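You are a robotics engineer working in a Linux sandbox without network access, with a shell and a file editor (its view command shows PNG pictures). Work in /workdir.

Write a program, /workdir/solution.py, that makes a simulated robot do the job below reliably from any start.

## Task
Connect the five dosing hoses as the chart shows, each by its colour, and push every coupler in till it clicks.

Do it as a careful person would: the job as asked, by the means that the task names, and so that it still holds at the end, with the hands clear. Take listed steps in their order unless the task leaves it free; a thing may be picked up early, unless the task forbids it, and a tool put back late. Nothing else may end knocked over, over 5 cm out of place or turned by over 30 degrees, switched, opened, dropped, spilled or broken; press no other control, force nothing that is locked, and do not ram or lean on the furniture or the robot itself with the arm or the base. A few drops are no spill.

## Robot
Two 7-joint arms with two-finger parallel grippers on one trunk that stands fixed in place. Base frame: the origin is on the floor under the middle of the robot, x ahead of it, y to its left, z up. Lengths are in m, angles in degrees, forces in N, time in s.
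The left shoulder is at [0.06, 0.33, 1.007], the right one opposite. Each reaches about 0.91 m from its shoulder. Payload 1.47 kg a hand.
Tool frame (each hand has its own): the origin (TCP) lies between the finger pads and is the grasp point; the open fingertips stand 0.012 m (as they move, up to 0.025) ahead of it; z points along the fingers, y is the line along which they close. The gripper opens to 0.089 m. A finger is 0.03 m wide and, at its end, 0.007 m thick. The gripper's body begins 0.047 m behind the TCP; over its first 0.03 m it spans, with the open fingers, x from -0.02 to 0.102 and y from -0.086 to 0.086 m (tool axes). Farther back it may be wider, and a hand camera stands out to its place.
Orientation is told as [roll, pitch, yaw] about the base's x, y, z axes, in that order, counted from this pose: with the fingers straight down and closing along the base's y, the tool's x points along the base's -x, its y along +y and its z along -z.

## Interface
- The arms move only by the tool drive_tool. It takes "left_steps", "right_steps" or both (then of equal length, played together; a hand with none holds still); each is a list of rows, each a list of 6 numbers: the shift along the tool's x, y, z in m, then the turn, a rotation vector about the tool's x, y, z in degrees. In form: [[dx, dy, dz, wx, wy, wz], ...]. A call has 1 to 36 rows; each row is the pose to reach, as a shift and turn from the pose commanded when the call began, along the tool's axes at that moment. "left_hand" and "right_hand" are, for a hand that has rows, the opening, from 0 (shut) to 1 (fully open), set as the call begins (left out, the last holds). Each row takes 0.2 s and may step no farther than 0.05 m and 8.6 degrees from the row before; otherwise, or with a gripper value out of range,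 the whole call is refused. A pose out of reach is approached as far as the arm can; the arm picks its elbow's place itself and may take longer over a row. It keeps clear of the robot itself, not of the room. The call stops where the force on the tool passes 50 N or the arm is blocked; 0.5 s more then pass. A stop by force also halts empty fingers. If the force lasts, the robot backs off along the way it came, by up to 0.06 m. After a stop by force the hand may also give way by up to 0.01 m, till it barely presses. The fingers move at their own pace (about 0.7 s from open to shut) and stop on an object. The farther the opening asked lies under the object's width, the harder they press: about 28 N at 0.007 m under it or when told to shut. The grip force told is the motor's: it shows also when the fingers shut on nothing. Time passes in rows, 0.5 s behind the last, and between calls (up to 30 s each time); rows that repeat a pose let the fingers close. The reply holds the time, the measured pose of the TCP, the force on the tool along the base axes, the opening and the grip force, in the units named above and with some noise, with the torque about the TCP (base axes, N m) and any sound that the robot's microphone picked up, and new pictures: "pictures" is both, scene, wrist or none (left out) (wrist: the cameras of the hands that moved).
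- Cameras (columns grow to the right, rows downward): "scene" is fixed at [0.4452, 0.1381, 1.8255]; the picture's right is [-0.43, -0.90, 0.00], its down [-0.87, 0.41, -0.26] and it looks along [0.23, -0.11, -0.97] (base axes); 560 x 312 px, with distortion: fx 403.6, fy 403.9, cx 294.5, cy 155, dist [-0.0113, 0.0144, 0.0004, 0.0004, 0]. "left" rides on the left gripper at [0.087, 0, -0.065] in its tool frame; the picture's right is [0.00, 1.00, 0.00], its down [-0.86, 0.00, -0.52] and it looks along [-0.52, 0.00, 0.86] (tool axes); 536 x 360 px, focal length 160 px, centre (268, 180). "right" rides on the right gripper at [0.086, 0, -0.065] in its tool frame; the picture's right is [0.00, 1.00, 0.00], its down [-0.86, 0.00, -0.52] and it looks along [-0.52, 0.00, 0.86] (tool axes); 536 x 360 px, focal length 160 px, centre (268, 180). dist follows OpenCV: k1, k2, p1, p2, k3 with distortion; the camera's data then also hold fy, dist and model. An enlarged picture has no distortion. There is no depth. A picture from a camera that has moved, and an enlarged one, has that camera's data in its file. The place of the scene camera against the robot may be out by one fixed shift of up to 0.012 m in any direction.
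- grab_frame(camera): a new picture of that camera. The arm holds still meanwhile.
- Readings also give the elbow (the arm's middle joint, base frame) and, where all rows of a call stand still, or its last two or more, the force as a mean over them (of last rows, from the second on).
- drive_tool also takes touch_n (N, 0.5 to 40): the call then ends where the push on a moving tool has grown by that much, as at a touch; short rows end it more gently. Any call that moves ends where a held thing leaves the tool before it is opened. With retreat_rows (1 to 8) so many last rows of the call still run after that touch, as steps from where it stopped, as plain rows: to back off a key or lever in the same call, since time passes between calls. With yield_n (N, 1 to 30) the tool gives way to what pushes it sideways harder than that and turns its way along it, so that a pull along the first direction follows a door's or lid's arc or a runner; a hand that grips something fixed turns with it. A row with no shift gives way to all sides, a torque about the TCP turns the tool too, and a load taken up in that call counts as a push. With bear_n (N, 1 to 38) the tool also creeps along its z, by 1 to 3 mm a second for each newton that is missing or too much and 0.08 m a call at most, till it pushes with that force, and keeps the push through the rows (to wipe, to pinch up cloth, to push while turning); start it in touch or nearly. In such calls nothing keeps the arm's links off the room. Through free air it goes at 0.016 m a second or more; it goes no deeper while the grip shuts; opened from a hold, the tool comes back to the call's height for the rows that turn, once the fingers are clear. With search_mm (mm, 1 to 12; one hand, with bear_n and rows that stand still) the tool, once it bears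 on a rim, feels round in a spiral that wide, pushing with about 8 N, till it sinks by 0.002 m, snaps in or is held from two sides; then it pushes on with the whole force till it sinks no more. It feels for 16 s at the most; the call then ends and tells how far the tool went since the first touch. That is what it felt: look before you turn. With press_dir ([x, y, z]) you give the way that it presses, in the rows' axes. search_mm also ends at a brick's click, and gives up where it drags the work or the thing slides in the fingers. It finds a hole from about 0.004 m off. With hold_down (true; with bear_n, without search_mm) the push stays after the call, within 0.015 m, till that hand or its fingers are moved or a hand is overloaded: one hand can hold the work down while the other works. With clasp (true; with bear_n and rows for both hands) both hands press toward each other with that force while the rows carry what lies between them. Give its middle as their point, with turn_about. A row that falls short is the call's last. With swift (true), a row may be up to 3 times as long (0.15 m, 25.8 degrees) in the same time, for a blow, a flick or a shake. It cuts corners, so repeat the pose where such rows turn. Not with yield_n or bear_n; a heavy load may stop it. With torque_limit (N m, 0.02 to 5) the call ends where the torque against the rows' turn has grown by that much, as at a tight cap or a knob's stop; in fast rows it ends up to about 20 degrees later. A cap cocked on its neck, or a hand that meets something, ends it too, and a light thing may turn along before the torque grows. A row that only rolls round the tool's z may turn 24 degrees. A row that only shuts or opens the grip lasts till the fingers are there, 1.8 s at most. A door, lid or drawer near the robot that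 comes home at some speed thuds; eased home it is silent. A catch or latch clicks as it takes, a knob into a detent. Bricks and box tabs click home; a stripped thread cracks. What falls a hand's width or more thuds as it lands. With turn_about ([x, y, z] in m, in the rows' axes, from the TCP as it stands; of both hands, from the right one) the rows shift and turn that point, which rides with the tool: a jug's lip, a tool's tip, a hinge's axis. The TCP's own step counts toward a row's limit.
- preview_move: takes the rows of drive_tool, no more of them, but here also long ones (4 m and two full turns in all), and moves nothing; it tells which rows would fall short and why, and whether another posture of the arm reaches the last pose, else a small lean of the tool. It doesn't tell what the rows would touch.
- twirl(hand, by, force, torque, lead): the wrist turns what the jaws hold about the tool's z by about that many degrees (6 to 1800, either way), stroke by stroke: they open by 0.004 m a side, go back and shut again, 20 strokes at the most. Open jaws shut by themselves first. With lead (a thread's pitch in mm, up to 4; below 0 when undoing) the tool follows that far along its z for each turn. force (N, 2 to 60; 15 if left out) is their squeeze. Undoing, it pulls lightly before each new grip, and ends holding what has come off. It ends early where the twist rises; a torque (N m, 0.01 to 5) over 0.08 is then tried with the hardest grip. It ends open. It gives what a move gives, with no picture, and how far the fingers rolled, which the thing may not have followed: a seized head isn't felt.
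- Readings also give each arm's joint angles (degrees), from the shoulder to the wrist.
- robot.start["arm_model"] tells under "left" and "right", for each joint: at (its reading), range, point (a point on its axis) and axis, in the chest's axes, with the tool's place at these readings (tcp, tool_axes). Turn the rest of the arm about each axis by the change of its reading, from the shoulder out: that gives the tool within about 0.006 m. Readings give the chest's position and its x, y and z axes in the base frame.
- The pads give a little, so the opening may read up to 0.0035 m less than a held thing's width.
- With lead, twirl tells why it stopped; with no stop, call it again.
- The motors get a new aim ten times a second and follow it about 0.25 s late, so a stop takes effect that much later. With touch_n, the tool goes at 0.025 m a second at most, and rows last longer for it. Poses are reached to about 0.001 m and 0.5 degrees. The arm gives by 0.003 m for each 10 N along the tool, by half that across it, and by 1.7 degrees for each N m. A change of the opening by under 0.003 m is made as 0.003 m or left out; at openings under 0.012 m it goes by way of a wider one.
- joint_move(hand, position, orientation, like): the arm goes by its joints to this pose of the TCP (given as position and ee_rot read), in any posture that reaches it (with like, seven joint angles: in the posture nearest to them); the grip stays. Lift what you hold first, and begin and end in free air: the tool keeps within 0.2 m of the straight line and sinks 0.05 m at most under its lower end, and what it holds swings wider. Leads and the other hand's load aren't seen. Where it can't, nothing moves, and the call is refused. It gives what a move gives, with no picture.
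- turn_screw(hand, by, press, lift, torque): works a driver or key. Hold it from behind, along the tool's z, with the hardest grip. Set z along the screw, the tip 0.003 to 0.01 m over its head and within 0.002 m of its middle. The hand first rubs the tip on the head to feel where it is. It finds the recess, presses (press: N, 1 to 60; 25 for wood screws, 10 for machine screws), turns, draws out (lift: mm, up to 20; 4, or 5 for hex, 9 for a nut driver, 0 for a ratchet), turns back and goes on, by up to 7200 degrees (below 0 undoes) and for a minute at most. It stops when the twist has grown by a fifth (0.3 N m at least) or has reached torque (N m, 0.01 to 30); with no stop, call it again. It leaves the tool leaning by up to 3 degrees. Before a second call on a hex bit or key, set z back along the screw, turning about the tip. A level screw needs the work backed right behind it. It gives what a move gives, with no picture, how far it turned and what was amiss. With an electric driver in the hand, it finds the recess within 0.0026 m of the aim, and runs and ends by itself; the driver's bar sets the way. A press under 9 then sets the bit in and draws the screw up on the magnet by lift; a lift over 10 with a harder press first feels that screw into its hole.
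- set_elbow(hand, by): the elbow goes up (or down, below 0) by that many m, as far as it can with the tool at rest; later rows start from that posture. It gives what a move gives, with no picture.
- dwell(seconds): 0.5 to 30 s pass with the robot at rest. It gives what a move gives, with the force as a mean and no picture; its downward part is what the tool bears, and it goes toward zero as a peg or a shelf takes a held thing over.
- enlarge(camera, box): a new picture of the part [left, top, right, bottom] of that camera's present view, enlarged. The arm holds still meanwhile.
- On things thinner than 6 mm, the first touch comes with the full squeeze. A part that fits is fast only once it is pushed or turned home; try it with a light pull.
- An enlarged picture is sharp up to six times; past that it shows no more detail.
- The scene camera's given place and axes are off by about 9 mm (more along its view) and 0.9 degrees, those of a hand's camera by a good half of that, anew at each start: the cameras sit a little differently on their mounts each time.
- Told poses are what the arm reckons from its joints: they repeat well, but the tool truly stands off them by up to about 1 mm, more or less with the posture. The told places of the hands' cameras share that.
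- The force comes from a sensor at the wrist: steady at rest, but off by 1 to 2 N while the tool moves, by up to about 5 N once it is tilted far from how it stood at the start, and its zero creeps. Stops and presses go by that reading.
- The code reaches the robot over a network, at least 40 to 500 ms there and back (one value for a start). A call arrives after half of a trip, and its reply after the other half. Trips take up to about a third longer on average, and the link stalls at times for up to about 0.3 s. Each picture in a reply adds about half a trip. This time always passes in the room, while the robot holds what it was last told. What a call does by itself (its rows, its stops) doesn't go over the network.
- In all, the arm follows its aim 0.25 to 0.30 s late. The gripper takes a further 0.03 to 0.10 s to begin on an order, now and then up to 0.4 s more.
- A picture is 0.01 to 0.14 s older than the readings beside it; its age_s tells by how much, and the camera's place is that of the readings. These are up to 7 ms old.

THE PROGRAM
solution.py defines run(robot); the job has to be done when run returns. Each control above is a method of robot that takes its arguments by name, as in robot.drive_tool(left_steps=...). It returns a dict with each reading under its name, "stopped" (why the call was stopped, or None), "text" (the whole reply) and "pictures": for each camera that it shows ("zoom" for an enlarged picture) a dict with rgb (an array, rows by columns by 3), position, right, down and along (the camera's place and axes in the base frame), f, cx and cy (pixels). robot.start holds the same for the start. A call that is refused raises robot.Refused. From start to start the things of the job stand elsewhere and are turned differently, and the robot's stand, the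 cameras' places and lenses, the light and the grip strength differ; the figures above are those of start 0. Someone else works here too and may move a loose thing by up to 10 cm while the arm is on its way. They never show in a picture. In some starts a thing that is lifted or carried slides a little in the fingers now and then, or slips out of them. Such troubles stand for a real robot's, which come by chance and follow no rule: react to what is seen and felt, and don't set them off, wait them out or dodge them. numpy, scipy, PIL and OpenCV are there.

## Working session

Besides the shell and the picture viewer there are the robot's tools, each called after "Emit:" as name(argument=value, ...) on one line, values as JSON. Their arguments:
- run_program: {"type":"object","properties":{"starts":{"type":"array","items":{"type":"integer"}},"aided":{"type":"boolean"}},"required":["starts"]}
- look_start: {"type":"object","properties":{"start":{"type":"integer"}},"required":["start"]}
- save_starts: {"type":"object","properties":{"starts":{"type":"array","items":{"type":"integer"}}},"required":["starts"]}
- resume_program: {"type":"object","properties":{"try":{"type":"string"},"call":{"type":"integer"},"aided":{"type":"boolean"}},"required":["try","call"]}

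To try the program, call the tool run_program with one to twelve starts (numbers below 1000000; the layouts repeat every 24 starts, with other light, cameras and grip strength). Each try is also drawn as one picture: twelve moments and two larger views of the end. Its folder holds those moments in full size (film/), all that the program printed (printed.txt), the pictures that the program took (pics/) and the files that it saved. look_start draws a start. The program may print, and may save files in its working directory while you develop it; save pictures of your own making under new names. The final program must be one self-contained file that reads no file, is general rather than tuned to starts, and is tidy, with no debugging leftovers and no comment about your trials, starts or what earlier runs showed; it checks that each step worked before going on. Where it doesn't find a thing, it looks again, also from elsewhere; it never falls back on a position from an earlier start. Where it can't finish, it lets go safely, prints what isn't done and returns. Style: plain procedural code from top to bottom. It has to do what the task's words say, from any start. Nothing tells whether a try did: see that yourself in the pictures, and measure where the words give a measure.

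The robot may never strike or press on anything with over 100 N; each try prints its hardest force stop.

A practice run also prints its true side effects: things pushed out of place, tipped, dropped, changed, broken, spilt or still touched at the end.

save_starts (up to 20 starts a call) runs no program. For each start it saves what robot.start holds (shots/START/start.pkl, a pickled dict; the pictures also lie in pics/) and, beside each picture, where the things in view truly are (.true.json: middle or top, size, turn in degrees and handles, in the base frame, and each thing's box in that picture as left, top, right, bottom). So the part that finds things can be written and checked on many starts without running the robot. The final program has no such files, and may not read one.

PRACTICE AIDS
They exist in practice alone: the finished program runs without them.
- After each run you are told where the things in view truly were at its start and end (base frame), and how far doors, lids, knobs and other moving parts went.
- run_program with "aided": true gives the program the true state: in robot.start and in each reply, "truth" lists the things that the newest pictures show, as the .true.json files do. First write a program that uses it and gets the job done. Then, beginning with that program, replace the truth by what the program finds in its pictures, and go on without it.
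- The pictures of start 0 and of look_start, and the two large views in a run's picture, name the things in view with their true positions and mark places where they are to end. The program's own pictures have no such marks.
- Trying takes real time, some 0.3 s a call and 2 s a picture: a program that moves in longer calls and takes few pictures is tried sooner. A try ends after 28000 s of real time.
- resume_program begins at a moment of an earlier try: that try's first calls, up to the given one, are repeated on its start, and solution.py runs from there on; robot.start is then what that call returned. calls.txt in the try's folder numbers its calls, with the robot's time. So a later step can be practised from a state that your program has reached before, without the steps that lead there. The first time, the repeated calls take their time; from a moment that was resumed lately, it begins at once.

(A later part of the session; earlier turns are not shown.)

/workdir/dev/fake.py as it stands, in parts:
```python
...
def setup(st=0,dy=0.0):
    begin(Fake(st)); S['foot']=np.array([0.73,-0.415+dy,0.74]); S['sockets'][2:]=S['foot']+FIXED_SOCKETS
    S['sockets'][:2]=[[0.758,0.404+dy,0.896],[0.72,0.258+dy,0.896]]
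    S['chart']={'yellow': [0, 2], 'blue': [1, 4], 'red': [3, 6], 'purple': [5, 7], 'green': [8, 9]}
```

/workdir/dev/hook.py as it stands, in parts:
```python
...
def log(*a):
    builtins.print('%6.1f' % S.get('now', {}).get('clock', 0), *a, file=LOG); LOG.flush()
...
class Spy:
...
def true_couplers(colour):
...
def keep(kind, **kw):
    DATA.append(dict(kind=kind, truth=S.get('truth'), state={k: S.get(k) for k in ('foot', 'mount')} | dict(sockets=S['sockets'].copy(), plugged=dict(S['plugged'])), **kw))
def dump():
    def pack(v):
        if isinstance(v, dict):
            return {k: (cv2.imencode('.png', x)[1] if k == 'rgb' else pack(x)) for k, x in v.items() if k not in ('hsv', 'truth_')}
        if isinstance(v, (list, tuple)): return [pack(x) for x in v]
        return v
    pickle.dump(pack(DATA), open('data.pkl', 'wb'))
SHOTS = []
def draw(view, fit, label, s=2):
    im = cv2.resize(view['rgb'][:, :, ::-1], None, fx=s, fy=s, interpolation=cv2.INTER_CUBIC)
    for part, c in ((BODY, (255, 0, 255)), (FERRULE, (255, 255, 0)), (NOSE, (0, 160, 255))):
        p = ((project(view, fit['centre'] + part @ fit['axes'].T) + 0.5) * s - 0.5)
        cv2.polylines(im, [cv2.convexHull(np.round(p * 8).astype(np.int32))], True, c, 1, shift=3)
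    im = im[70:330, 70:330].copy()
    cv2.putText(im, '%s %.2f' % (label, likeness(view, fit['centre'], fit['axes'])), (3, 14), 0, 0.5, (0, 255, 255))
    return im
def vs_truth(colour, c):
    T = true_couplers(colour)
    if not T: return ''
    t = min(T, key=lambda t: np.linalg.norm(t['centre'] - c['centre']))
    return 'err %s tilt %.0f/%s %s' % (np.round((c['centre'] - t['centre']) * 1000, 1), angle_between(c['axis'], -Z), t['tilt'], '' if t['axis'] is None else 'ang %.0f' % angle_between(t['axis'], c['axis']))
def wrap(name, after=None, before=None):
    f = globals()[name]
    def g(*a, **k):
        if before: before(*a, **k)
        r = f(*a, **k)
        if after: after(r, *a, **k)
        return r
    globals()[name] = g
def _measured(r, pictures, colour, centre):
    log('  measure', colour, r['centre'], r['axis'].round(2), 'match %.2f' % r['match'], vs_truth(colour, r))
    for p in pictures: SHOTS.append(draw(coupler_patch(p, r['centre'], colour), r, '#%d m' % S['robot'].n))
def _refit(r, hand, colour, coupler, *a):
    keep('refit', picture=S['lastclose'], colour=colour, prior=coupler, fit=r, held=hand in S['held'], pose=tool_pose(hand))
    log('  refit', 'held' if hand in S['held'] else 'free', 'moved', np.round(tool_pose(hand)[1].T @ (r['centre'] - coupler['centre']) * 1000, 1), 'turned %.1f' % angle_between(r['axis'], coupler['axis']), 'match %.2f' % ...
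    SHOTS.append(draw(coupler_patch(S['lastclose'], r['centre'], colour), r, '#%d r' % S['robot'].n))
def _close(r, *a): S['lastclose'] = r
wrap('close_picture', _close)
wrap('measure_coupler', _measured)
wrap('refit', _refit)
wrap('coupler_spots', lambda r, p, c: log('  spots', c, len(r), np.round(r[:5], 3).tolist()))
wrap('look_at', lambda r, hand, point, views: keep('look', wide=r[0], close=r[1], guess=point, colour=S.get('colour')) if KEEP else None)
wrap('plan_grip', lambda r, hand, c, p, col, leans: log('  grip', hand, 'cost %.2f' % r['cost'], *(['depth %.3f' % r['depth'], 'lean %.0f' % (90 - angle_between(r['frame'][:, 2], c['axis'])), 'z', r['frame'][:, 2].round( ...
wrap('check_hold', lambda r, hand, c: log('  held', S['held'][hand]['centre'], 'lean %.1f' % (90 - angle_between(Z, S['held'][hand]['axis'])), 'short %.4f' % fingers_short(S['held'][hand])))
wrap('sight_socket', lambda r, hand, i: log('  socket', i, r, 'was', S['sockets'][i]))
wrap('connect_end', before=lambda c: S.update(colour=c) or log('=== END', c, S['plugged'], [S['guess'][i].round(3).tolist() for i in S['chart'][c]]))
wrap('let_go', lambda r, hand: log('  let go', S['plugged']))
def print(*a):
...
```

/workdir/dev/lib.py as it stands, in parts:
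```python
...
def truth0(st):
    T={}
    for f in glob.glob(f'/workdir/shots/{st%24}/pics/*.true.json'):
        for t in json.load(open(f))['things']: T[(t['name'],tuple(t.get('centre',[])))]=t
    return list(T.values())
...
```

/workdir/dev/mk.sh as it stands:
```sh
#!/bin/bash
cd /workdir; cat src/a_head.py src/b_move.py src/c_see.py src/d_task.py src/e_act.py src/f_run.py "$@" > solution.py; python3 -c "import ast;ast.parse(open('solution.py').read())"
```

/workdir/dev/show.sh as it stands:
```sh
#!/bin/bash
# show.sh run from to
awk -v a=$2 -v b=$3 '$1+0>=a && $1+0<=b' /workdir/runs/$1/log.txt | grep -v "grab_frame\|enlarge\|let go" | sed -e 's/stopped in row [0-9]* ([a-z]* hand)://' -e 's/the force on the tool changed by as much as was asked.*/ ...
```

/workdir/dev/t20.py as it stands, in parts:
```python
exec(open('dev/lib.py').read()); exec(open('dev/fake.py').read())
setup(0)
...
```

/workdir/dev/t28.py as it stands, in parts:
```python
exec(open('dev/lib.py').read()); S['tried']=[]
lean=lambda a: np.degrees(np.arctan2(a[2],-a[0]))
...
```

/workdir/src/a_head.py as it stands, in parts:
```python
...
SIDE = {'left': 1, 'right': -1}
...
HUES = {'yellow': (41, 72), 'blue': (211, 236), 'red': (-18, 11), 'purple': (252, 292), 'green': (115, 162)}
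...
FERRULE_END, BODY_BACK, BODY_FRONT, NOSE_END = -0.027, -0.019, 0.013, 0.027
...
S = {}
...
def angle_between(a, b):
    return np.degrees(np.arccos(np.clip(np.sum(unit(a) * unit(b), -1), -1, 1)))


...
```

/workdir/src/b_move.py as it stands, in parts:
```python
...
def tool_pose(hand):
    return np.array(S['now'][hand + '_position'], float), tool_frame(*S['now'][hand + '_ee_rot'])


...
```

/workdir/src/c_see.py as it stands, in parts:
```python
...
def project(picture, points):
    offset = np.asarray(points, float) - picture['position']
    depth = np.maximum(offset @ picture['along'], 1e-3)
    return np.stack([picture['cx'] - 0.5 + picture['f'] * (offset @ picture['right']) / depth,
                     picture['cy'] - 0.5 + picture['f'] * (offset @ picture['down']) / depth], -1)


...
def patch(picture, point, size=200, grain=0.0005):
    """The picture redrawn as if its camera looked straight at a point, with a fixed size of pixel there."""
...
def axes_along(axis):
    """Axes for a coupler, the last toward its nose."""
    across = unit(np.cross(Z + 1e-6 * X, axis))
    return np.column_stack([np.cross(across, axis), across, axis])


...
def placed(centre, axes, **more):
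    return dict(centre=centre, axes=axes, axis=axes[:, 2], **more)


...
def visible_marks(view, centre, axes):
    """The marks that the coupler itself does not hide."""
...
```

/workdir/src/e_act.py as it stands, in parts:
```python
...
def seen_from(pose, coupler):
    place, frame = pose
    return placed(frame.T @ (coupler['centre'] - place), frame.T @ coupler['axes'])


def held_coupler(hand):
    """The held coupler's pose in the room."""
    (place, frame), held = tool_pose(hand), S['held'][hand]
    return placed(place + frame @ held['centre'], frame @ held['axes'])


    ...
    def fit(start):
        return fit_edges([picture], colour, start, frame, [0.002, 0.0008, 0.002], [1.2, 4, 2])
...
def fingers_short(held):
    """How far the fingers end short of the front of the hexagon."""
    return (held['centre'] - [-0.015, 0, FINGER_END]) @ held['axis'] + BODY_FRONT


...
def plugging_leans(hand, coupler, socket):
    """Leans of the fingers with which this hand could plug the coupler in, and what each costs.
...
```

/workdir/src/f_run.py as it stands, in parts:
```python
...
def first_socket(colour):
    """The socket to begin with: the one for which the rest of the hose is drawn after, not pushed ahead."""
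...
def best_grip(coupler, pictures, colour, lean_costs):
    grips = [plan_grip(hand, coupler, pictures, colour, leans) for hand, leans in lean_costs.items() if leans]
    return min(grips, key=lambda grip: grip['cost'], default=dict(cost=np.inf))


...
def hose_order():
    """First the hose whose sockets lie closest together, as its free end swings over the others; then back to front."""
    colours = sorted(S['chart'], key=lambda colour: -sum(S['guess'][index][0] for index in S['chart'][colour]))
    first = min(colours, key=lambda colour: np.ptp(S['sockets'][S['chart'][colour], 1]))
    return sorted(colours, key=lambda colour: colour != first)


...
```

```bash
cd /workdir; python3 - <<'EOF'
s=open('dev/hook.py').read()
a=s.index('SHOTS = []'); 
s=s[:a]+'''SHOTS = []
def draw(picture, fit, label):
    view = patch(picture, fit['centre'], 260, 0.0003)
    im = view['rgb'][:, :, ::-1].copy()
    pts, _ = visible_marks(view, fit['centre'], fit['axes'])
    for p in project(view, fit['centre'] + pts @ fit['axes'].T): cv2.circle(im, tuple(np.round(p * 8).astype(int).tolist()), 4, (255, 0, 255), -1, shift=3)
    cv2.putText(im, '%s e%.0f m%.2f' % (label, fit.get('edges', 0), fit['match']), (3, 14), 0, 0.5, (0, 255, 255))
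    return im
def vs_truth(colour, c):
    T = true_couplers(colour)
    if not T: return ''
    t = min(T, key=lambda t: np.linalg.norm(t['centre'] - c['centre']))
    return 'err %s tilt %.0f/%s' % (np.round((c['centre'] - t['centre']) * 1000, 1), angle_between(c['axis'], -Z), t['tilt'])
def wrap(name, after=None, before=None):
    f = globals()[name]
    def g(*a, **k):
        if before: before(*a, **k)
        r = f(*a, **k)
        if after: after(r, *a, **k)
        return r
    globals()[name] = g
def _measured(r, pictures, colour, centre):
    log('  measure', colour, r['centre'], r['axis'].round(2), 'edges %.0f match %.2f' % (r['edges'], r['match']), vs_truth(colour, r))
    for p in pictures: SHOTS.append(draw(p, r, '#%d m' % S['robot'].n))
def _refit(r, pictures, colour, coupler, trust, shifts, turns):
    if turns[0] != 1: return
    log('  refit moved', np.round((r['centre'] - coupler['centre']) * 1000, 1), 'turned %.1f' % angle_between(r['axis'], coupler['axis']), 'edges %.0f match %.2f' % (r['edges'], r['match']), vs_truth(colour, r))
    SHOTS.append(draw(pictures[0], r, '#%d r' % S['robot'].n))
def _held(r, picture, colour, coupler, frame):
    hand = picture['hand']; h = seen_from(tool_pose(hand), r)
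    keep('held', picture=picture, colour=colour, prior=coupler, fit=r, pose=tool_pose(hand))
    log('  held', h['centre'], 'lean %.1f' % (90 - angle_between(Z, h['axis'])), 'moved', np.round(frame.T @ (r['centre'] - coupler['centre']) * 1000, 1), 'short %.4f' % fingers_short(h), 'edges %.0f match %.2f' % (r['edges'], r['match']), vs_truth(colour, r))
    SHOTS.append(draw(picture, r, '#%d h' % S['robot'].n))
wrap('measure_coupler', _measured)
wrap('fit_edges', _refit)
wrap('fit_held', _held)
wrap('coupler_spots', lambda r, p, c, w: log('  spots', c, len(r), np.round(r[:4], 3).tolist()) if w is could_be_loose else None)
wrap('seen_seated', lambda r, p, i: log('  seated', i, r) if p else None)
wrap('look_at', lambda r, hand, point, views: keep('look', wide=r[0], close=r[1], guess=point, colour=S.get('colour')) if KEEP else None)
wrap('plugging_leans', lambda r, hand, c, s: log('  leans', hand, {k: round(float(v), 2) for k, v in r.items()}) if r else None)
wrap('plan_grip', lambda r, hand, c, p, col, leans: log('  grip', hand, 'cost %.2f' % r['cost'], *(['depth %.3f' % r['depth'], 'lean %.0f' % (90 - angle_between(r['frame'][:, 2], c['axis'])), 'z', r['frame'][:, 2].round(2)] if 'depth' in r else [])))
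wrap('sight_socket', lambda r, hand, i: log('  socket', i, r, None if r is None else np.round(1000 * (r - S['sockets'][i]), 1)))
wrap('connect_end', before=lambda c: S.update(colour=c) or log('=== END', c, sorted(S['plugged']), [S['guess'][i].round(3).tolist() for i in S['chart'][c]]))
wrap('set_nose', lambda r, hand, s: log('  nose', np.round(1000 * (held_coupler(hand)['centre'] + NOSE_END * held_coupler(hand)['axis'] - s), 1), 'tilt %.1f' % angle_between(held_coupler(hand)['axis'], -Z)) or S.update(sock=s))
wrap('push', lambda r, hand, f, s: log('  push', f, r, np.round(1000 * (held_coupler(hand)['centre'] + NOSE_END * held_coupler(hand)['axis'] - S.get('sock', 0)), 1), S['now'][hand + '_moment']))
wrap('find_hole', lambda r, hand, s, w: log('  hole', np.round(1000 * (held_coupler(hand)['centre'] + NOSE_END * held_coupler(hand)['axis'] - s), 1)))
wrap('holds', lambda r, hand, f: log('  holds', f, r))
def print(*a):
    builtins.print(*a); log('!!!', *a)
wrap('put_down', lambda r, *a: log('  put down at', r), lambda *a: log('  putting down', traceback.format_exc().split('\\n')[-2]))
wrap('survey_hoses', lambda r, p: log('survey', S['foot'], S['sockets'][:2].ravel(), S['mount'], S['length'], S['chart']))
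KEEP = True
_run = run
def run(robot):
    try: _run(Spy(robot))
    except Exception:
        log(traceback.format_exc()); builtins.print(traceback.format_exc()[-200:])
    for k in range(0, len(SHOTS), 30):
        ims = SHOTS[k:k + 30]; ims += [np.zeros_like(ims[0])] * (-len(ims) % 6)
        cv2.imwrite('fits%d.png' % (k // 30), np.vstack([np.hstack(ims[i:i + 6]) for i in range(0, len(ims), 6)]))
    dump()
'''
open('dev/hook.py','w').write(s)
EOF
dev/mk.sh dev/hook.py
cat > dev/t16.py <<'EOF'
exec(open('dev/lib.py').read()); exec(open('dev/fake.py').read())
crowding=lambda points,p,c: np.zeros(len(points))
for st,dy in ((0,0),(8,-0.1),(11,0),(12,0.11)):
    setup(st,dy); T=truth0(st)
    for c in HUES:
        e=sorted([np.array(t['centre']) for t in T if t['name']==c+' coupler'],key=lambda p:-p[1])
        S['guess'].update(zip(S['chart'][c],e)); S['length'][c]=np.linalg.norm(e[0]-e[1])-0.046
        i=first_socket(c); k=S['chart'][c].index(i); ax=Y*(1-2*k)
        cp=placed(e[k],axes_along(ax)); socket=S['sockets'][i]
        t=time.time(); L={h:plugging_leans(h,cp,socket) for h in SIDE}
        g=best_grip(cp,None,c,L)
        print(st,c,i,e[k],{h[0]:[round(float(x),1) for x in v.values()] for h,v in L.items()},g.get('hand'),round(g['cost'],2),round(g.get('depth',-1),3),g['frame'][:,2].round(2).tolist() if 'frame' in g else None,round(time.time()-t,1))
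    print(hose_order())
EOF
python3 dev/t16.py
```

```text
0 yellow 0 [0.627 0.433 0.748] {'l': [0.0, 0.2, 0.4, 0.6], 'r': []} left 1.01 0.005 [-0.0, 0.17, -0.98] 0.6
0 blue 1 [0.601 0.324 0.748] {'l': [0.0, 0.2, 0.4, 0.6], 'r': [0.3, 0.5, 0.7, 0.9]} left 1.01 0.005 [-0.0, 0.17, -0.98] 1.0
0 red 3 [0.578 0.015 0.748] {'l': [0.1, 0.3, 0.5, 0.7], 'r': [0.1, 0.3, 0.5, 0.8]} left 1.06 0.005 [-0.0, 0.17, -0.98] 1.1
0 purple 7 [0.565 0.092 0.748] {'l': [2.9, 2.2, 1.9], 'r': [0.0, 0.2, 0.4, 0.6]} right 0.99 0.005 [-0.0, -0.17, -0.98] 0.9
0 green 9 [ 0.641 -0.411  0.748] {'l': [], 'r': [0.0, 0.2, 0.4, 0.6]} right 1.01 0.005 [-0.0, -0.17, -0.98] 0.6
['green', 'yellow', 'blue', 'red', 'purple']
8 yellow 0 [0.635 0.331 0.748] {'l': [0.0, 0.2, 0.4, 0.6], 'r': []} left 1.0 0.005 [-0.0, 0.17, -0.98] 0.6
8 blue 1 [0.599 0.133 0.748] {'l': [0.0, 0.2, 0.4, 0.6], 'r': [0.2, 0.4, 0.6, 0.8]} left 1.02 0.005 [-0.0, 0.17, -0.98] 1.0
8 red 3 [ 0.566 -0.094  0.748] {'l': [0.1, 0.3, 0.5, 0.7], 'r': [0.1, 0.3, 0.5, 0.7]} right 1.08 0.005 [-0.0, 0.17, -0.98] 1.0
8 purple 7 [ 0.577 -0.013  0.748] {'l': [], 'r': [0.0, 0.2, 0.4, 0.6]} right 0.99 0.005 [-0.0, -0.17, -0.98] 0.6
8 green 9 [ 0.621 -0.537  0.748] {'l': [], 'r': [0.0, 0.2, 0.4, 0.6]} right 1.03 0.005 [-0.0, -0.17, -0.98] 0.7
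['green', 'yellow', 'blue', 'purple', 'red']
11 yellow 0 [0.623 0.463 0.748] {'l': [0.0, 0.2, 0.4, 0.6], 'r': []} left 1.01 0.005 [-0.0, 0.17, -0.98] 0.6
11 blue 1 [0.691 0.295 0.748] {'l': [0.0, 0.2, 0.4, 0.6], 'r': [0.3, 0.5, 0.7, 0.9]} None inf -1 None 1.0
11 red 3 [ 0.574 -0.018  0.748] {'l': [0.1, 0.3, 0.5, 0.7], 'r': [0.1, 0.3, 0.5, 0.8]} left 1.06 0.005 [-0.0, 0.17, -0.98] 1.1
11 purple 7 [0.563 0.102 0.748] {'l': [1.9], 'r': [0.0, 0.2, 0.4, 0.6]} right 0.99 0.005 [-0.0, -0.17, -0.98] 0.8
11 green 9 [ 0.695 -0.439  0.748] {'l': [], 'r': [0.0, 0.2, 0.4, 0.6]} None inf -1 None 0.6
['green', 'blue', 'yellow', 'red', 'purple']
12 yellow 0 [0.638 0.566 0.748] {'l': [0.0, 0.2, 0.4, 0.6], 'r': []} left 1.03 0.005 [-0.0, 0.17, -0.98] 0.7
12 blue 1 [0.611 0.3   0.748] {'l': [0.0, 0.2, 0.4, 0.6], 'r': []} left 1.01 0.005 [-0.0, 0.17, -0.98] 0.6
12 red 3 [0.577 0.103 0.748] {'l': [0.0, 0.2, 0.4, 0.6], 'r': [0.3, 0.4, 0.6, 0.8]} left 1.02 0.005 [-0.0, 0.17, -0.98] 1.0
12 purple 7 [0.569 0.206 0.748] {'l': [1.1, 0.5, 0.6, 0.8], 'r': [0.1, 0.2, 0.4, 0.6]} left 2.12 0.005 [-0.0, -0.17, -0.98] 0.9
12 green 9 [ 0.643 -0.312  0.748] {'l': [], 'r': [0.0, 0.2, 0.4, 0.6]} right 1.31 0.005 [-0.0, -0.17, -0.98] 0.6
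['green', 'yellow', 'blue', 'red', 'purple']
```

Emit:
run_program(starts=[0,8,11,12,21,5], aided=true)

```text
start 0: the program ran to its end; ended at 6766 s after 2881 calls; force stops 0; side effects: none; picture: runs/015_start0/film.png
truly, at the start (base frame, m): blue dosing hose middle [0.605, 0.061, 0.744]; blue coupler middle [0.601, 0.324, 0.748], turned -29.0 degrees; blue coupler middle [0.609, -0.202, 0.748], turned -26.0 degrees; green dosing hose middle [0.652, -0.264, 0.744]; green coupler middle [0.662, -0.116, 0.748], turned -31.0 degrees; green coupler middle [0.641, -0.411, 0.748], turned -16.0 degrees; red dosing hose middle [0.587, -0.198, 0.744]; red coupler middle [0.578, 0.015, 0.748], turned 6.0 degrees; red coupler middle [0.596, -0.411, 0.748], turned 2.0 degrees; yellow dosing hose middle [0.644, 0.201, 0.744]; yellow coupler middle [0.627, 0.433, 0.748], turned 17.0 degrees; yellow coupler middle [0.662, -0.031, 0.748], turned 34.0 degrees; purple dosing hose middle [0.571, 0.265, 0.744]; purple coupler middle [0.578, 0.438, 0.748], turned -19.0 degrees; purple coupler middle [0.565, 0.092, 0.748], turned -18.0 degrees; rinse aid jerrycan middle [0.769, 0.259, 0.823], turned -88.0 degrees
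truly, at the end (base frame, m): blue dosing hose middle [0.618, 0.079, 0.744]; blue coupler middle [0.598, 0.339, 0.748], turned -73.0 degrees; blue coupler middle [0.602, -0.183, 0.748], turned 0.0 degrees; green dosing hose middle [0.688, -0.36, 0.777]; green coupler middle [0.788, -0.256, 0.778], turned -21.0 degrees; green coupler middle [0.578, -0.445, 0.749], turned 111.0 degrees; red dosing hose middle [0.649, -0.089, 0.744]; red coupler middle [0.643, 0.124, 0.748], turned -10.0 degrees; red coupler middle [0.629, -0.298, 0.748], turned -42.0 degrees; yellow dosing hose middle [0.71, 0.259, 0.891]; yellow coupler middle [0.758, 0.403, 0.909], turned 1.0 degrees; yellow coupler middle [0.673, 0.085, 0.753], turned 162.0 degrees; purple dosing hose middle [0.621, -0.145, 0.831]; purple coupler middle [0.726, -0.106, 0.826], turned -57.0 degrees; purple coupler middle [0.515, -0.157, 0.711], turned 102.0 degrees; cutlery polisher stop button middle [0.564, 0.62, 0.77], slid to -0.0 (shut 0.0, open 0.004)
truly, parts that move: cutlery polisher stop button slides from 0 (shut) to 4 (open) mm: -0 at the start, -0 to -0 on the way, -0 at the end
not click in
green hose: the green coupler did not click in
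green hose: the green coupler did not click in
yellow hose: the yellow coupler did not click in
yellow hose: the yellow coupler did not click in
yellow hose: the yellow coupler did not click in
yellow hose: the yellow coupler did not click in
blue hose: the can is no longer where it was
blue hose: the can is no longer where it was
blue hose: the can is no longer where it was
blue hose: the can is no longer where it was
red hose: the red coupler did not click in
red hose: the red coupler did not click in
red hose: the red coupler did not click in
red hose: the red coupler did not come up freely
red hose: the red coupler did not come up freely
red hose: the red coupler did not click in
purple hose: the purple coupler did not click in
purple hose: the purple coupler did not click in
purple hose: the purple coupler did not click in
purple hose: the purple coupler did not click in
purple hose: the purple coupler did not click in
purple hose: the right arm met something: stopped (right hand): the held thing left the tool; the commanded pose is now the measured one
green hose: the green coupler did not click in
green hose: the green coupler did not click in
green hose: the green coupler did not click in
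green hose: the green coupler did not click in
green hose: the green coupler did not click in
green hose: the green coupler has slid in the fingers
yellow hose: the fingers met something beside the yellow coupler
yellow hose: the yellow coupler no longer lies where it was
yellow hose: the yellow coupler no longer lies where it was
yellow hose: the yellow coupler no longer lies where it was
yellow hose: the yellow coupler no longer lies where it was
yellow hose: the yellow coupler no longer lies where it was
yellow hose: the yellow coupler no longer lies where it was
blue hose: the can is no longer where it was
blue hose: the can is no longer where it was
blue hose: the blue coupler did not click in
red hose: the red coupler did not click in
red hose: the red coupler did not click in
red hose: the red coupler did not click in
red hose: the red coupler did not click in
purple hose: the purple coupler did not click in
purple hose: the purple coupler did not click in
purple hose: the purple coupler did not click in
purple hose: the purple coupler did not click in
purple hose: the purple coupler did not click in
purple hose: no clear way for the right arm
Not fully connected: yellow, blue, red, purple, green.

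start 8: the program did not end by itself; ended at 2784 s after 1791 calls; force stops 0; side effects: dose green hose a on the floor; dose green hose b on the floor; dose yellow hose a is still touched; picture: runs/015_start8/film.png
truly, at the start (base frame, m): blue dosing hose middle [0.61, -0.13, 0.744]; blue coupler middle [0.599, 0.133, 0.748], turned -27.0 degrees; blue coupler middle [0.62, -0.392, 0.748], turned -25.0 degrees; green dosing hose middle [0.631, -0.389, 0.744]; green coupler middle [0.639, -0.241, 0.748], turned -31.0 degrees; green coupler middle [0.621, -0.537, 0.748], turned -16.0 degrees; red dosing hose middle [0.574, -0.307, 0.744]; red coupler middle [0.566, -0.094, 0.748], turned 5.0 degrees; red coupler middle [0.582, -0.519, 0.748], turned 2.0 degrees; yellow dosing hose middle [0.641, 0.098, 0.744]; yellow coupler middle [0.635, 0.331, 0.748], turned 15.0 degrees; yellow coupler middle [0.649, -0.135, 0.748], turned 29.0 degrees; purple dosing hose middle [0.582, 0.159, 0.744]; purple coupler middle [0.589, 0.332, 0.748], turned -19.0 degrees; purple coupler middle [0.577, -0.013, 0.748], turned -18.0 degrees
truly, at the end (base frame, m): blue dosing hose middle [0.675, -0.004, 0.839]; blue coupler middle [0.712, 0.164, 0.909], turned 17.0 degrees; blue coupler middle [0.604, -0.223, 0.75], turned 164.0 degrees; green dosing hose middle [0.597, -0.645, 0.004]; red dosing hose middle [0.633, -0.174, 0.751]; red coupler middle [0.587, 0.033, 0.749], turned -73.0 degrees; red coupler middle [0.678, -0.382, 0.748], turned 31.0 degrees; yellow dosing hose middle [0.682, 0.091, 0.912]; yellow coupler middle [0.66, 0.235, 0.945], turned 0.0 degrees; yellow coupler middle [0.677, -0.073, 0.757], turned -168.0 degrees; purple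 dosing hose middle [0.677, -0.244, 0.774]; purple coupler middle [0.592, -0.1, 0.749], turned -42.0 degrees; purple coupler middle [0.736, -0.404, 0.793], turned -79.0 degrees; detergent jerrycan middle [0.753, 0.297, 0.823], turned -87.0 degrees; rinse aid jerrycan middle [0.754, 0.156, 0.823], turned -101.0 degrees; cutlery polisher stop button middle [0.564, 0.52, 0.77], slid to -0.0 (shut 0.0, open 0.004)
truly, parts that move: cutlery polisher stop button slides from 0 (shut) to 4 (open) mm: -0 at the start, -0 to -0 on the way, -0 at the end
green hose: no clear way for the right arm
green hose: the green coupler did not click in
green hose: no loose green coupler was found
green hose: no loose green coupler was found
green hose: no loose green coupler was found
green hose: no loose green coupler was found
yellow hose: the yellow coupler did not click in
yellow hose: the yellow coupler did not click in
blue hose: the fingers met something beside the blue coupler
blue hose: the blue coupler did not click in
blue hose: the blue coupler has slid in the fingers
purple hose: the purple coupler did not click in
purple hose: the purple coupler did not click in
purple hose: the purple coupler did not click in
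purple hose: the purple coupler did not click in
purple hose: the purple coupler did not click in
red hose: the red coupler did not click in
red hose: the fingers missed the red coupler
red hose: the red coupler did not click in
red hose: the red coupler did not click in
red hose: the red coupler did not click in
red hose: the red coupler did not click in
green hose: no loose green coupler was found
green hose: no loose green coupler was found
green hose: no loose green coupler was found
green hose: no loose green coupler was found
green hose: no loose green coupler was found
green hose: no loose green coupler was found
green hose: no loose green coupler was found
yellow hose: the yellow coupler did not click in

start 11: the simulator could not run this start; take another

start 12: the program ran to its end; ended at 5743 s after 2983 calls; force stops 0; side effects: dose green hose a on the floor; dose green hose b on the floor; picture: runs/015_start12/film.png
truly, at the start (base frame, m): blue dosing hose middle [0.607, 0.037, 0.744]; blue coupler middle [0.611, 0.3, 0.748], turned -31.0 degrees; blue coupler middle [0.601, -0.226, 0.748], turned -28.0 degrees; green dosing hose middle [0.654, -0.164, 0.744]; green coupler middle [0.663, -0.016, 0.748], turned -31.0 degrees; green coupler middle [0.643, -0.312, 0.748], turned -16.0 degrees; red dosing hose middle [0.575, -0.11, 0.744]; red coupler middle [0.577, 0.103, 0.748], turned 3.0 degrees; red coupler middle [0.572, -0.323, 0.748], turned -1.0 degrees; yellow dosing hose middle [0.644, 0.333, 0.744]; yellow coupler middle [0.638, 0.566, 0.748], turned 15.0 degrees; yellow coupler middle [0.651, 0.1, 0.748], turned 31.0 degrees; purple dosing hose middle [0.574, 0.379, 0.744]; purple coupler middle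 [0.58, 0.552, 0.748], turned -19.0 degrees; purple coupler middle [0.569, 0.206, 0.748], turned -18.0 degrees; rinse aid jerrycan middle [0.78, 0.359, 0.823], turned -91.0 degrees
truly, at the end (base frame, m): blue dosing hose middle [0.658, 0.211, 0.746]; blue coupler middle [0.593, 0.461, 0.748], turned -57.0 degrees; blue coupler middle [0.646, -0.046, 0.748], turned -21.0 degrees; green dosing hose middle [0.402, -0.398, 0.012]; green coupler middle [0.268, -0.338, 0.009], turned -24.0 degrees; green coupler middle [0.536, -0.444, 0.011], turned 149.0 degrees; red dosing hose middle [0.624, 0.014, 0.744]; red coupler middle [0.613, 0.226, 0.748], turned 27.0 degrees; red coupler middle [0.636, -0.199, 0.748], turned 79.0 degrees; yellow dosing hose middle [0.645, 0.325, 0.744]; yellow coupler middle [0.594, 0.547, 0.748], turned -121.0 degrees; yellow coupler middle [0.667, 0.093, 0.748], turned 36.0 degrees; purple dosing hose middle [0.696, -0.072, 0.838]; purple coupler middle [0.636, 0.058, 0.758], turned 30.0 degrees; purple coupler middle [0.73, -0.175, 0.798], turned -165.0 degrees; cutlery polisher stop button middle [0.564, 0.72, 0.77], slid to -0.0 (shut 0.0, open 0.004)
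truly, parts that move: cutlery polisher stop button slides from 0 (shut) to 4 (open) mm: -0 at the start, -0 to -0 on the way, -0 at the end
d
green hose: no loose green coupler was found
green hose: no loose green coupler was found
yellow hose: the yellow coupler did not click in
yellow hose: the yellow coupler did not click in
yellow hose: the yellow coupler did not click in
yellow hose: the yellow coupler did not click in
blue hose: the left arm met something: stopped (left hand): the held thing left the tool; the commanded pose is now the measured one
blue hose: the blue coupler did not click in
blue hose: the blue coupler did not click in
blue hose: the blue coupler did not click in
blue hose: the blue coupler did not click in
purple hose: the purple coupler did not click in
purple hose: the purple coupler did not click in
purple hose: the purple coupler did not click in
purple hose: the purple coupler did not click in
purple hose: the purple coupler has slid in the fingers
purple hose: the purple coupler did not click in
red hose: the red coupler did not click in
red hose: no clear way for the left arm
red hose: the fingers met something beside the red coupler
red hose: the red coupler did not click in
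red hose: the red coupler did not click in
green hose: no loose green coupler was found
green hose: no loose green coupler was found
green hose: no loose green coupler was found
green hose: no loose green coupler was found
green hose: no loose green coupler was found
green hose: no loose green coupler was found
green hose: no loose green coupler was found
yellow hose: the yellow coupler did not click in
yellow hose: the yellow coupler did not click in
yellow hose: the yellow coupler did not click in
yellow hose: the left arm met something: stopped (left hand): the held thing left the tool; the commanded pose is now the measured one
blue hose: the fingers met something beside the blue coupler
blue hose: the blue coupler did not click in
blue hose: the blue coupler did not click in
blue hose: the blue coupler did not click in
purple hose: the purple coupler did not click in
purple hose: the purple coupler has slid in the fingers
purple hose: the purple coupler did not click in
purple hose: the purple coupler did not click in
purple hose: the purple coupler did not click in
purple hose: the purple coupler did not click in
purple hose: the purple coupler did not click in
red hose: the red coupler did not click in
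red hose: the red coupler did not click in
red hose: the red coupler did not click in
red hose: the red coupler did not click in
Not fully connected: yellow, blue, red, purple, green.

start 21: the simulator could not run this start; take another

start 5: the simulator could not run this start; take another
```

```bash
cd /workdir; dev/show.sh 015_start0 55 190 | cut -c1-175 | head -75
```

```text
 59.3 #26 joint r [0.4715, -0.4817, 0.8499] [-25 -4 4 156 0 3 0] dq 4 F [0.8, 0.0, 0.1] gap 0.0889 
 61.9 #29 joint r [0.5318, -0.3409, 0.9101] [ -2 -7 1 143 0 22 0] dq 1 F [1.1, -0.1, 0.6] gap 0.0889 
 65.1 spots green 1 [[0.64, -0.408, 0.751]]
 65.1 measure green [ 0.6404 -0.4106 0.7477] [-0.07 -1. 0. ] edges 34 match 0.90 err [-0.6 0.4 -0.3] tilt 90/90
 65.1 leans right {10: 0.01, 16: 0.21, 22: 0.41, 28: 0.61}
 65.1 grip right cost 1.00 depth 0.005 lean 10 z [-0.01 -0.17 -0.98]
 65.1 #32 drive r {'right_hand': 0.26} [0.5318, -0.3422, 0.9096] [ -2 -7 1 143 0 22 0] F [0.8, -0.5, 0.3] gap 0.0224 
 70.4 #33 joint r [0.6425, -0.3895, 0.8168] [ -1 32 -2 99 -11 50 -81] dq 0 F [0.1, 0.3, -0.1] gap 0.0224 
 73.3 refit moved [ 0.2 -1. -0.9] turned 0.3 edges 33 match 0.89 err [-0.4 -0.6 -0.6] tilt 90/90
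 73.3 #35 drive r [0.6409, -0.395, 0.7898] [ -1 35 -3 100 -12 47 -81] F [0.1, 0.1, 0.0] gap 0.0224 
 75.7 #36 drive r {'touch_n': 3} [0.6412, -0.4, 0.7672] [ -2 37 -3 100 -12 44 -81] F [0.4, 0.3, 0.4] gap 0.0224 TOUCH
 78.9 #37 drive r {'right_hand': 0.0} [0.6412, -0.4, 0.7673] [ -2 37 -3 100 -12 44 -81] F [0.2, 0.2, 0.2] gap 0.0185 
 80.7 #38 drive r {'touch_n': 10} [0.6412, -0.3998, 0.797] [ -2 34 -2 99 -12 47 -82] F [0.1, 0.4, -0.3] gap 0.0185 
 83.4 held [-0.0058 -0.001 0.0173] lean 5.4 moved [ 2.3 -1. -3.5] short 0.0032 edges 25 match 0.79 err [-0.5 2.6 3. ] tilt 95/90
 83.4 #40 joint r [0.6352, -0.3781, 0.8312] [ -8 20 0 128 -25 4 -47] dq 1 F [1.0, -0.3, 0.0] gap 0.0185 
 87.3 #41 joint r [0.6284, -0.3571, 0.8639] [-22 26 5 136 -42 -40 -10] dq 0 F [1.4, -1.2, -0.2] gap 0.0185 
 89.8 #42 joint r [0.6635, -0.356, 0.8571] [ 48 84 -61 127 12 -79 63] dq 63 F [2.2, -1.5, -0.7] gap 0.0185 
 92.9 socket 9 [ 0.7301 -0.4141 0.8102] [ 0.1 1. -0.4]
 92.9 held [-0.0087 -0.0004 0.0219] lean 9.3 moved [-2.8 0.7 4.6] short 0.0062 edges 32 match 0.77 err [ 0.5 1.1 -0.6] tilt 4/4
 92.9 #45 drive r [0.7055, -0.4125, 0.8578] [ 40 83 -65 119 4 -71 66] F [2.0, -1.0, -0.3] gap 0.0185 
 97.6 #46 drive r {'touch_n': 2.5} [0.7114, -0.4125, 0.8466] [ 40 84 -64 117 6 -70 65] F [1.1, -1.4, 0.5] gap 0.0185 
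 100.4 nose [ 1.4 0.2 -2.7] tilt 0.0
 100.4 #47 drive r {'touch_n': 7} [0.7105, -0.4129, 0.8426] [ 39 84 -63 117 6 -70 65] F [2.5, -1.2, -1.4] gap 0.0185 TOUCH
 102.6 push 7 False [ 0.5 -0.2 -6.7] [0.05, 0.09, 0.12]
 102.6 hole [ 0.5 -0.2 -6.7]
 102.6 #48 drive r {'touch_n': 24} [0.7106, -0.4128, 0.8378] [ 39 85 -62 116 8 -71 64] F [-5.6, -0.9, 13.6] gap 0.0185 
 107.2 push 24 False [ 1.2 -0.2 -11.2] [0.06, 0.11, 0.15]
 107.2 #49 drive r {'touch_n': 34} [0.7108, -0.413, 0.8324] [ 38 87 -61 114 12 -71 63] F [-7.3, -0.9, 26.5] gap 0.0185 ['heard: snap']
 111.8 push 34 True [ 2.4 -0.5 -16. ] [0.03, -0.24, 0.13]
 111.8 #50 drive r {'touch_n': 5} [0.7114, -0.4129, 0.8329] [ 38 86 -61 115 10 -71 63] F [-3.0, -2.0, 12.1] gap 0.0185 
 115.5 holds 5 False
 115.5 #51 drive r {'touch_n': 20} [0.7124, -0.4132, 0.8513] [ 39 83 -64 117 5 -70 65] F [2.1, -1.1, -0.4] gap 0.0185 ['heard: pop']
 117.9 held [-0.0081 -0.0004 0.0218] lean 6.5 moved [ 0.5 0. -0.2] short 0.0058 edges 30 match 0.70 err [ 1.5 0.4 -1.2] tilt 3/3
 117.9 #53 drive r [0.7042, -0.4118, 0.8573] [ 39 83 -63 118 8 -73 64] F [1.8, -1.1, -0.5] gap 0.0185 
 121.0 #54 drive r {'touch_n': 2.5} [0.7111, -0.413, 0.8446] [ 38 85 -62 116 10 -72 63] F [2.1, -1.1, -0.4] gap 0.0185 
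 124.1 nose [ 1.5 -0.3 -3.2] tilt 0.1
 124.1 #55 drive r {'touch_n': 7} [0.7105, -0.413, 0.8399] [ 39 86 -62 115 11 -72 64] F [2.6, -1.4, -3.4] gap 0.0185 TOUCH
 126.6 push 7 False [ 1. -0.3 -7.8] [0.07, 0.1, 0.18]
 126.6 hole [ 1. -0.3 -7.8]
 126.6 #56 drive r {'touch_n': 24} [0.7099, -0.4129, 0.8361] [ 38 87 -61 114 14 -72 63] F [-4.8, 0.3, 14.2] gap 0.0185 
 131.2 push 24 False [ 1.2 -0.3 -11.2] [0.08, 0.02, 0.15]
 131.2 #57 drive r {'touch_n': 34} [0.711, -0.4131, 0.8304] [ 38 89 -60 112 16 -73 62] F [-6.2, 0.0, 28.3] gap 0.0185 ['heard: snap']
 135.7 push 34 True [ 3.2 -0.6 -16.3] [0.05, -0.35, 0.14]
 135.7 #58 drive r {'touch_n': 5} [0.7117, -0.4131, 0.8308] [ 38 88 -60 113 15 -72 62] F [-1.7, -0.7, 13.1] gap 0.0185 
 139.4 holds 5 False
 139.4 #59 drive r {'touch_n': 20} [0.7121, -0.4129, 0.8499] [ 39 85 -62 116 10 -72 64] F [2.2, -1.2, -0.5] gap 0.0185 ['heard: pop']
 142.1 held [-0.0082 -0.0003 0.0215] lean 3.2 moved [-0.1 0.1 -0.2] short 0.0061 edges 33 match 0.75 err [ 1.6 0.6 -1.7] tilt 3/3
 142.1 #61 drive r [0.7028, -0.4144, 0.8556] [ 35 87 -63 114 10 -80 64] F [1.9, -1.2, -0.4] gap 0.0185 
 145.4 #62 drive r {'touch_n': 2.5} [0.7115, -0.4152, 0.8439] [ 34 88 -62 111 11 -78 63] F [1.9, -1.4, -0.5] gap 0.0185 
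 148.5 nose [ 2.3 -0.8 -2.8] tilt 0.1
 148.5 #63 drive r {'touch_n': 7} [0.7106, -0.4144, 0.8378] [ 34 90 -62 111 13 -78 63] F [2.6, -1.9, -3.5] gap 0.0185 TOUCH
 151.0 push 7 False [ 1.4 -0.1 -8.9] [0.04, 0.1, 0.21]
 151.0 hole [ 1.4 -0.1 -8.9]
 151.0 #64 drive r {'touch_n': 24} [0.7102, -0.4146, 0.8346] [ 34 90 -61 110 15 -79 62] F [-5.6, 0.7, 12.2] gap 0.0185 
 155.4 push 24 False [ 1.7 -0.4 -11.7] [0.11, 0.01, 0.24]
 155.4 #65 drive r {'touch_n': 34} [0.7111, -0.4147, 0.8288] [ 33 92 -60 108 17 -79 61] F [-7.2, -0.3, 27.0] gap 0.0185 ['heard: snap']
 159.8 push 34 True [ 3.6 -0.5 -16.9] [0.15, -0.34, 0.21]
 159.8 #66 drive r {'touch_n': 5} [0.7118, -0.4145, 0.8293] [ 33 91 -60 108 16 -78 61] F [-2.9, -0.7, 10.4] gap 0.0185 
 163.5 holds 5 False
 163.5 #67 drive r {'touch_n': 20} [0.7122, -0.4141, 0.849] [ 35 88 -62 111 12 -78 63] F [2.0, -1.7, -0.5] gap 0.0185 ['heard: pop']
 166.2 #68 drive r {'right_hand': 0.0} [0.7122, -0.4141, 0.8483] [ 35 88 -62 111 12 -78 63] F [1.8, -1.6, -0.7] gap 0.0185 
 167.7 putting down RuntimeError: the green coupler did not click in
 167.7 #69 joint r [0.6721, -0.4185, 0.8719] [ 39 46 -46 133 7 -47 25] dq 1 F [2.0, -0.7, -0.1] gap 0.0185 
 170.1 #70 joint r [0.657, -0.423, 0.8474] [ 24 28 -32 131 -1 -16 -10] dq 1 F [1.3, 0.4, -0.5] gap 0.0185 
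 172.2 #71 joint r [0.6415, -0.4277, 0.8239] [ 8 24 -17 120 -7 15 -47] dq 0 F [0.9, -0.1, -0.2] gap 0.0185 
 174.3 #72 joint r [0.6261, -0.4333, 0.8006] [ -4 32 -4 103 -11 46 -86] dq 1 F [0.2, 0.5, -0.4] gap 0.0185 
 176.3 #73 drive r {'touch_n': 3} [0.6266, -0.4334, 0.7681] [ -4 35 -4 103 -11 42 -85] F [-0.2, -0.1, 0.8] gap 0.0185 TOUCH
 180.2 #74 drive r {'right_hand': 0.34} [0.6267, -0.4334, 0.7681] [ -4 35 -4 103 -11 42 -85] F [-0.3, 0.3, 0.3] gap 0.0299 
 182.0 #75 drive r [0.6265, -0.4264, 0.8124] [ -4 30 -4 103 -11 47 -85] F [-0.2, 0.4, -0.1] gap 0.0299 
 184.0 put down at [ 0.625 -0.4451 0.7505]
 184.0 !!! green hose: the green coupler did not click in
 184.0 === END green [] [[0.663, -0.118, 0.75], [0.625, -0.445, 0.751]]
 184.0 #76 joint r [0.455, -0.5156, 0.8507] [-20 -5 -5 156 -1 2 1] dq 5 F [0.9, 0.4, 0.4] gap 0.0299 
 187.0 #79 joint r [0.5158, -0.3736, 0.9106] [ -9 -10 4 146 1 22 0] dq 3 F [0.9, 0.0, 0.2] gap 0.0299 
```

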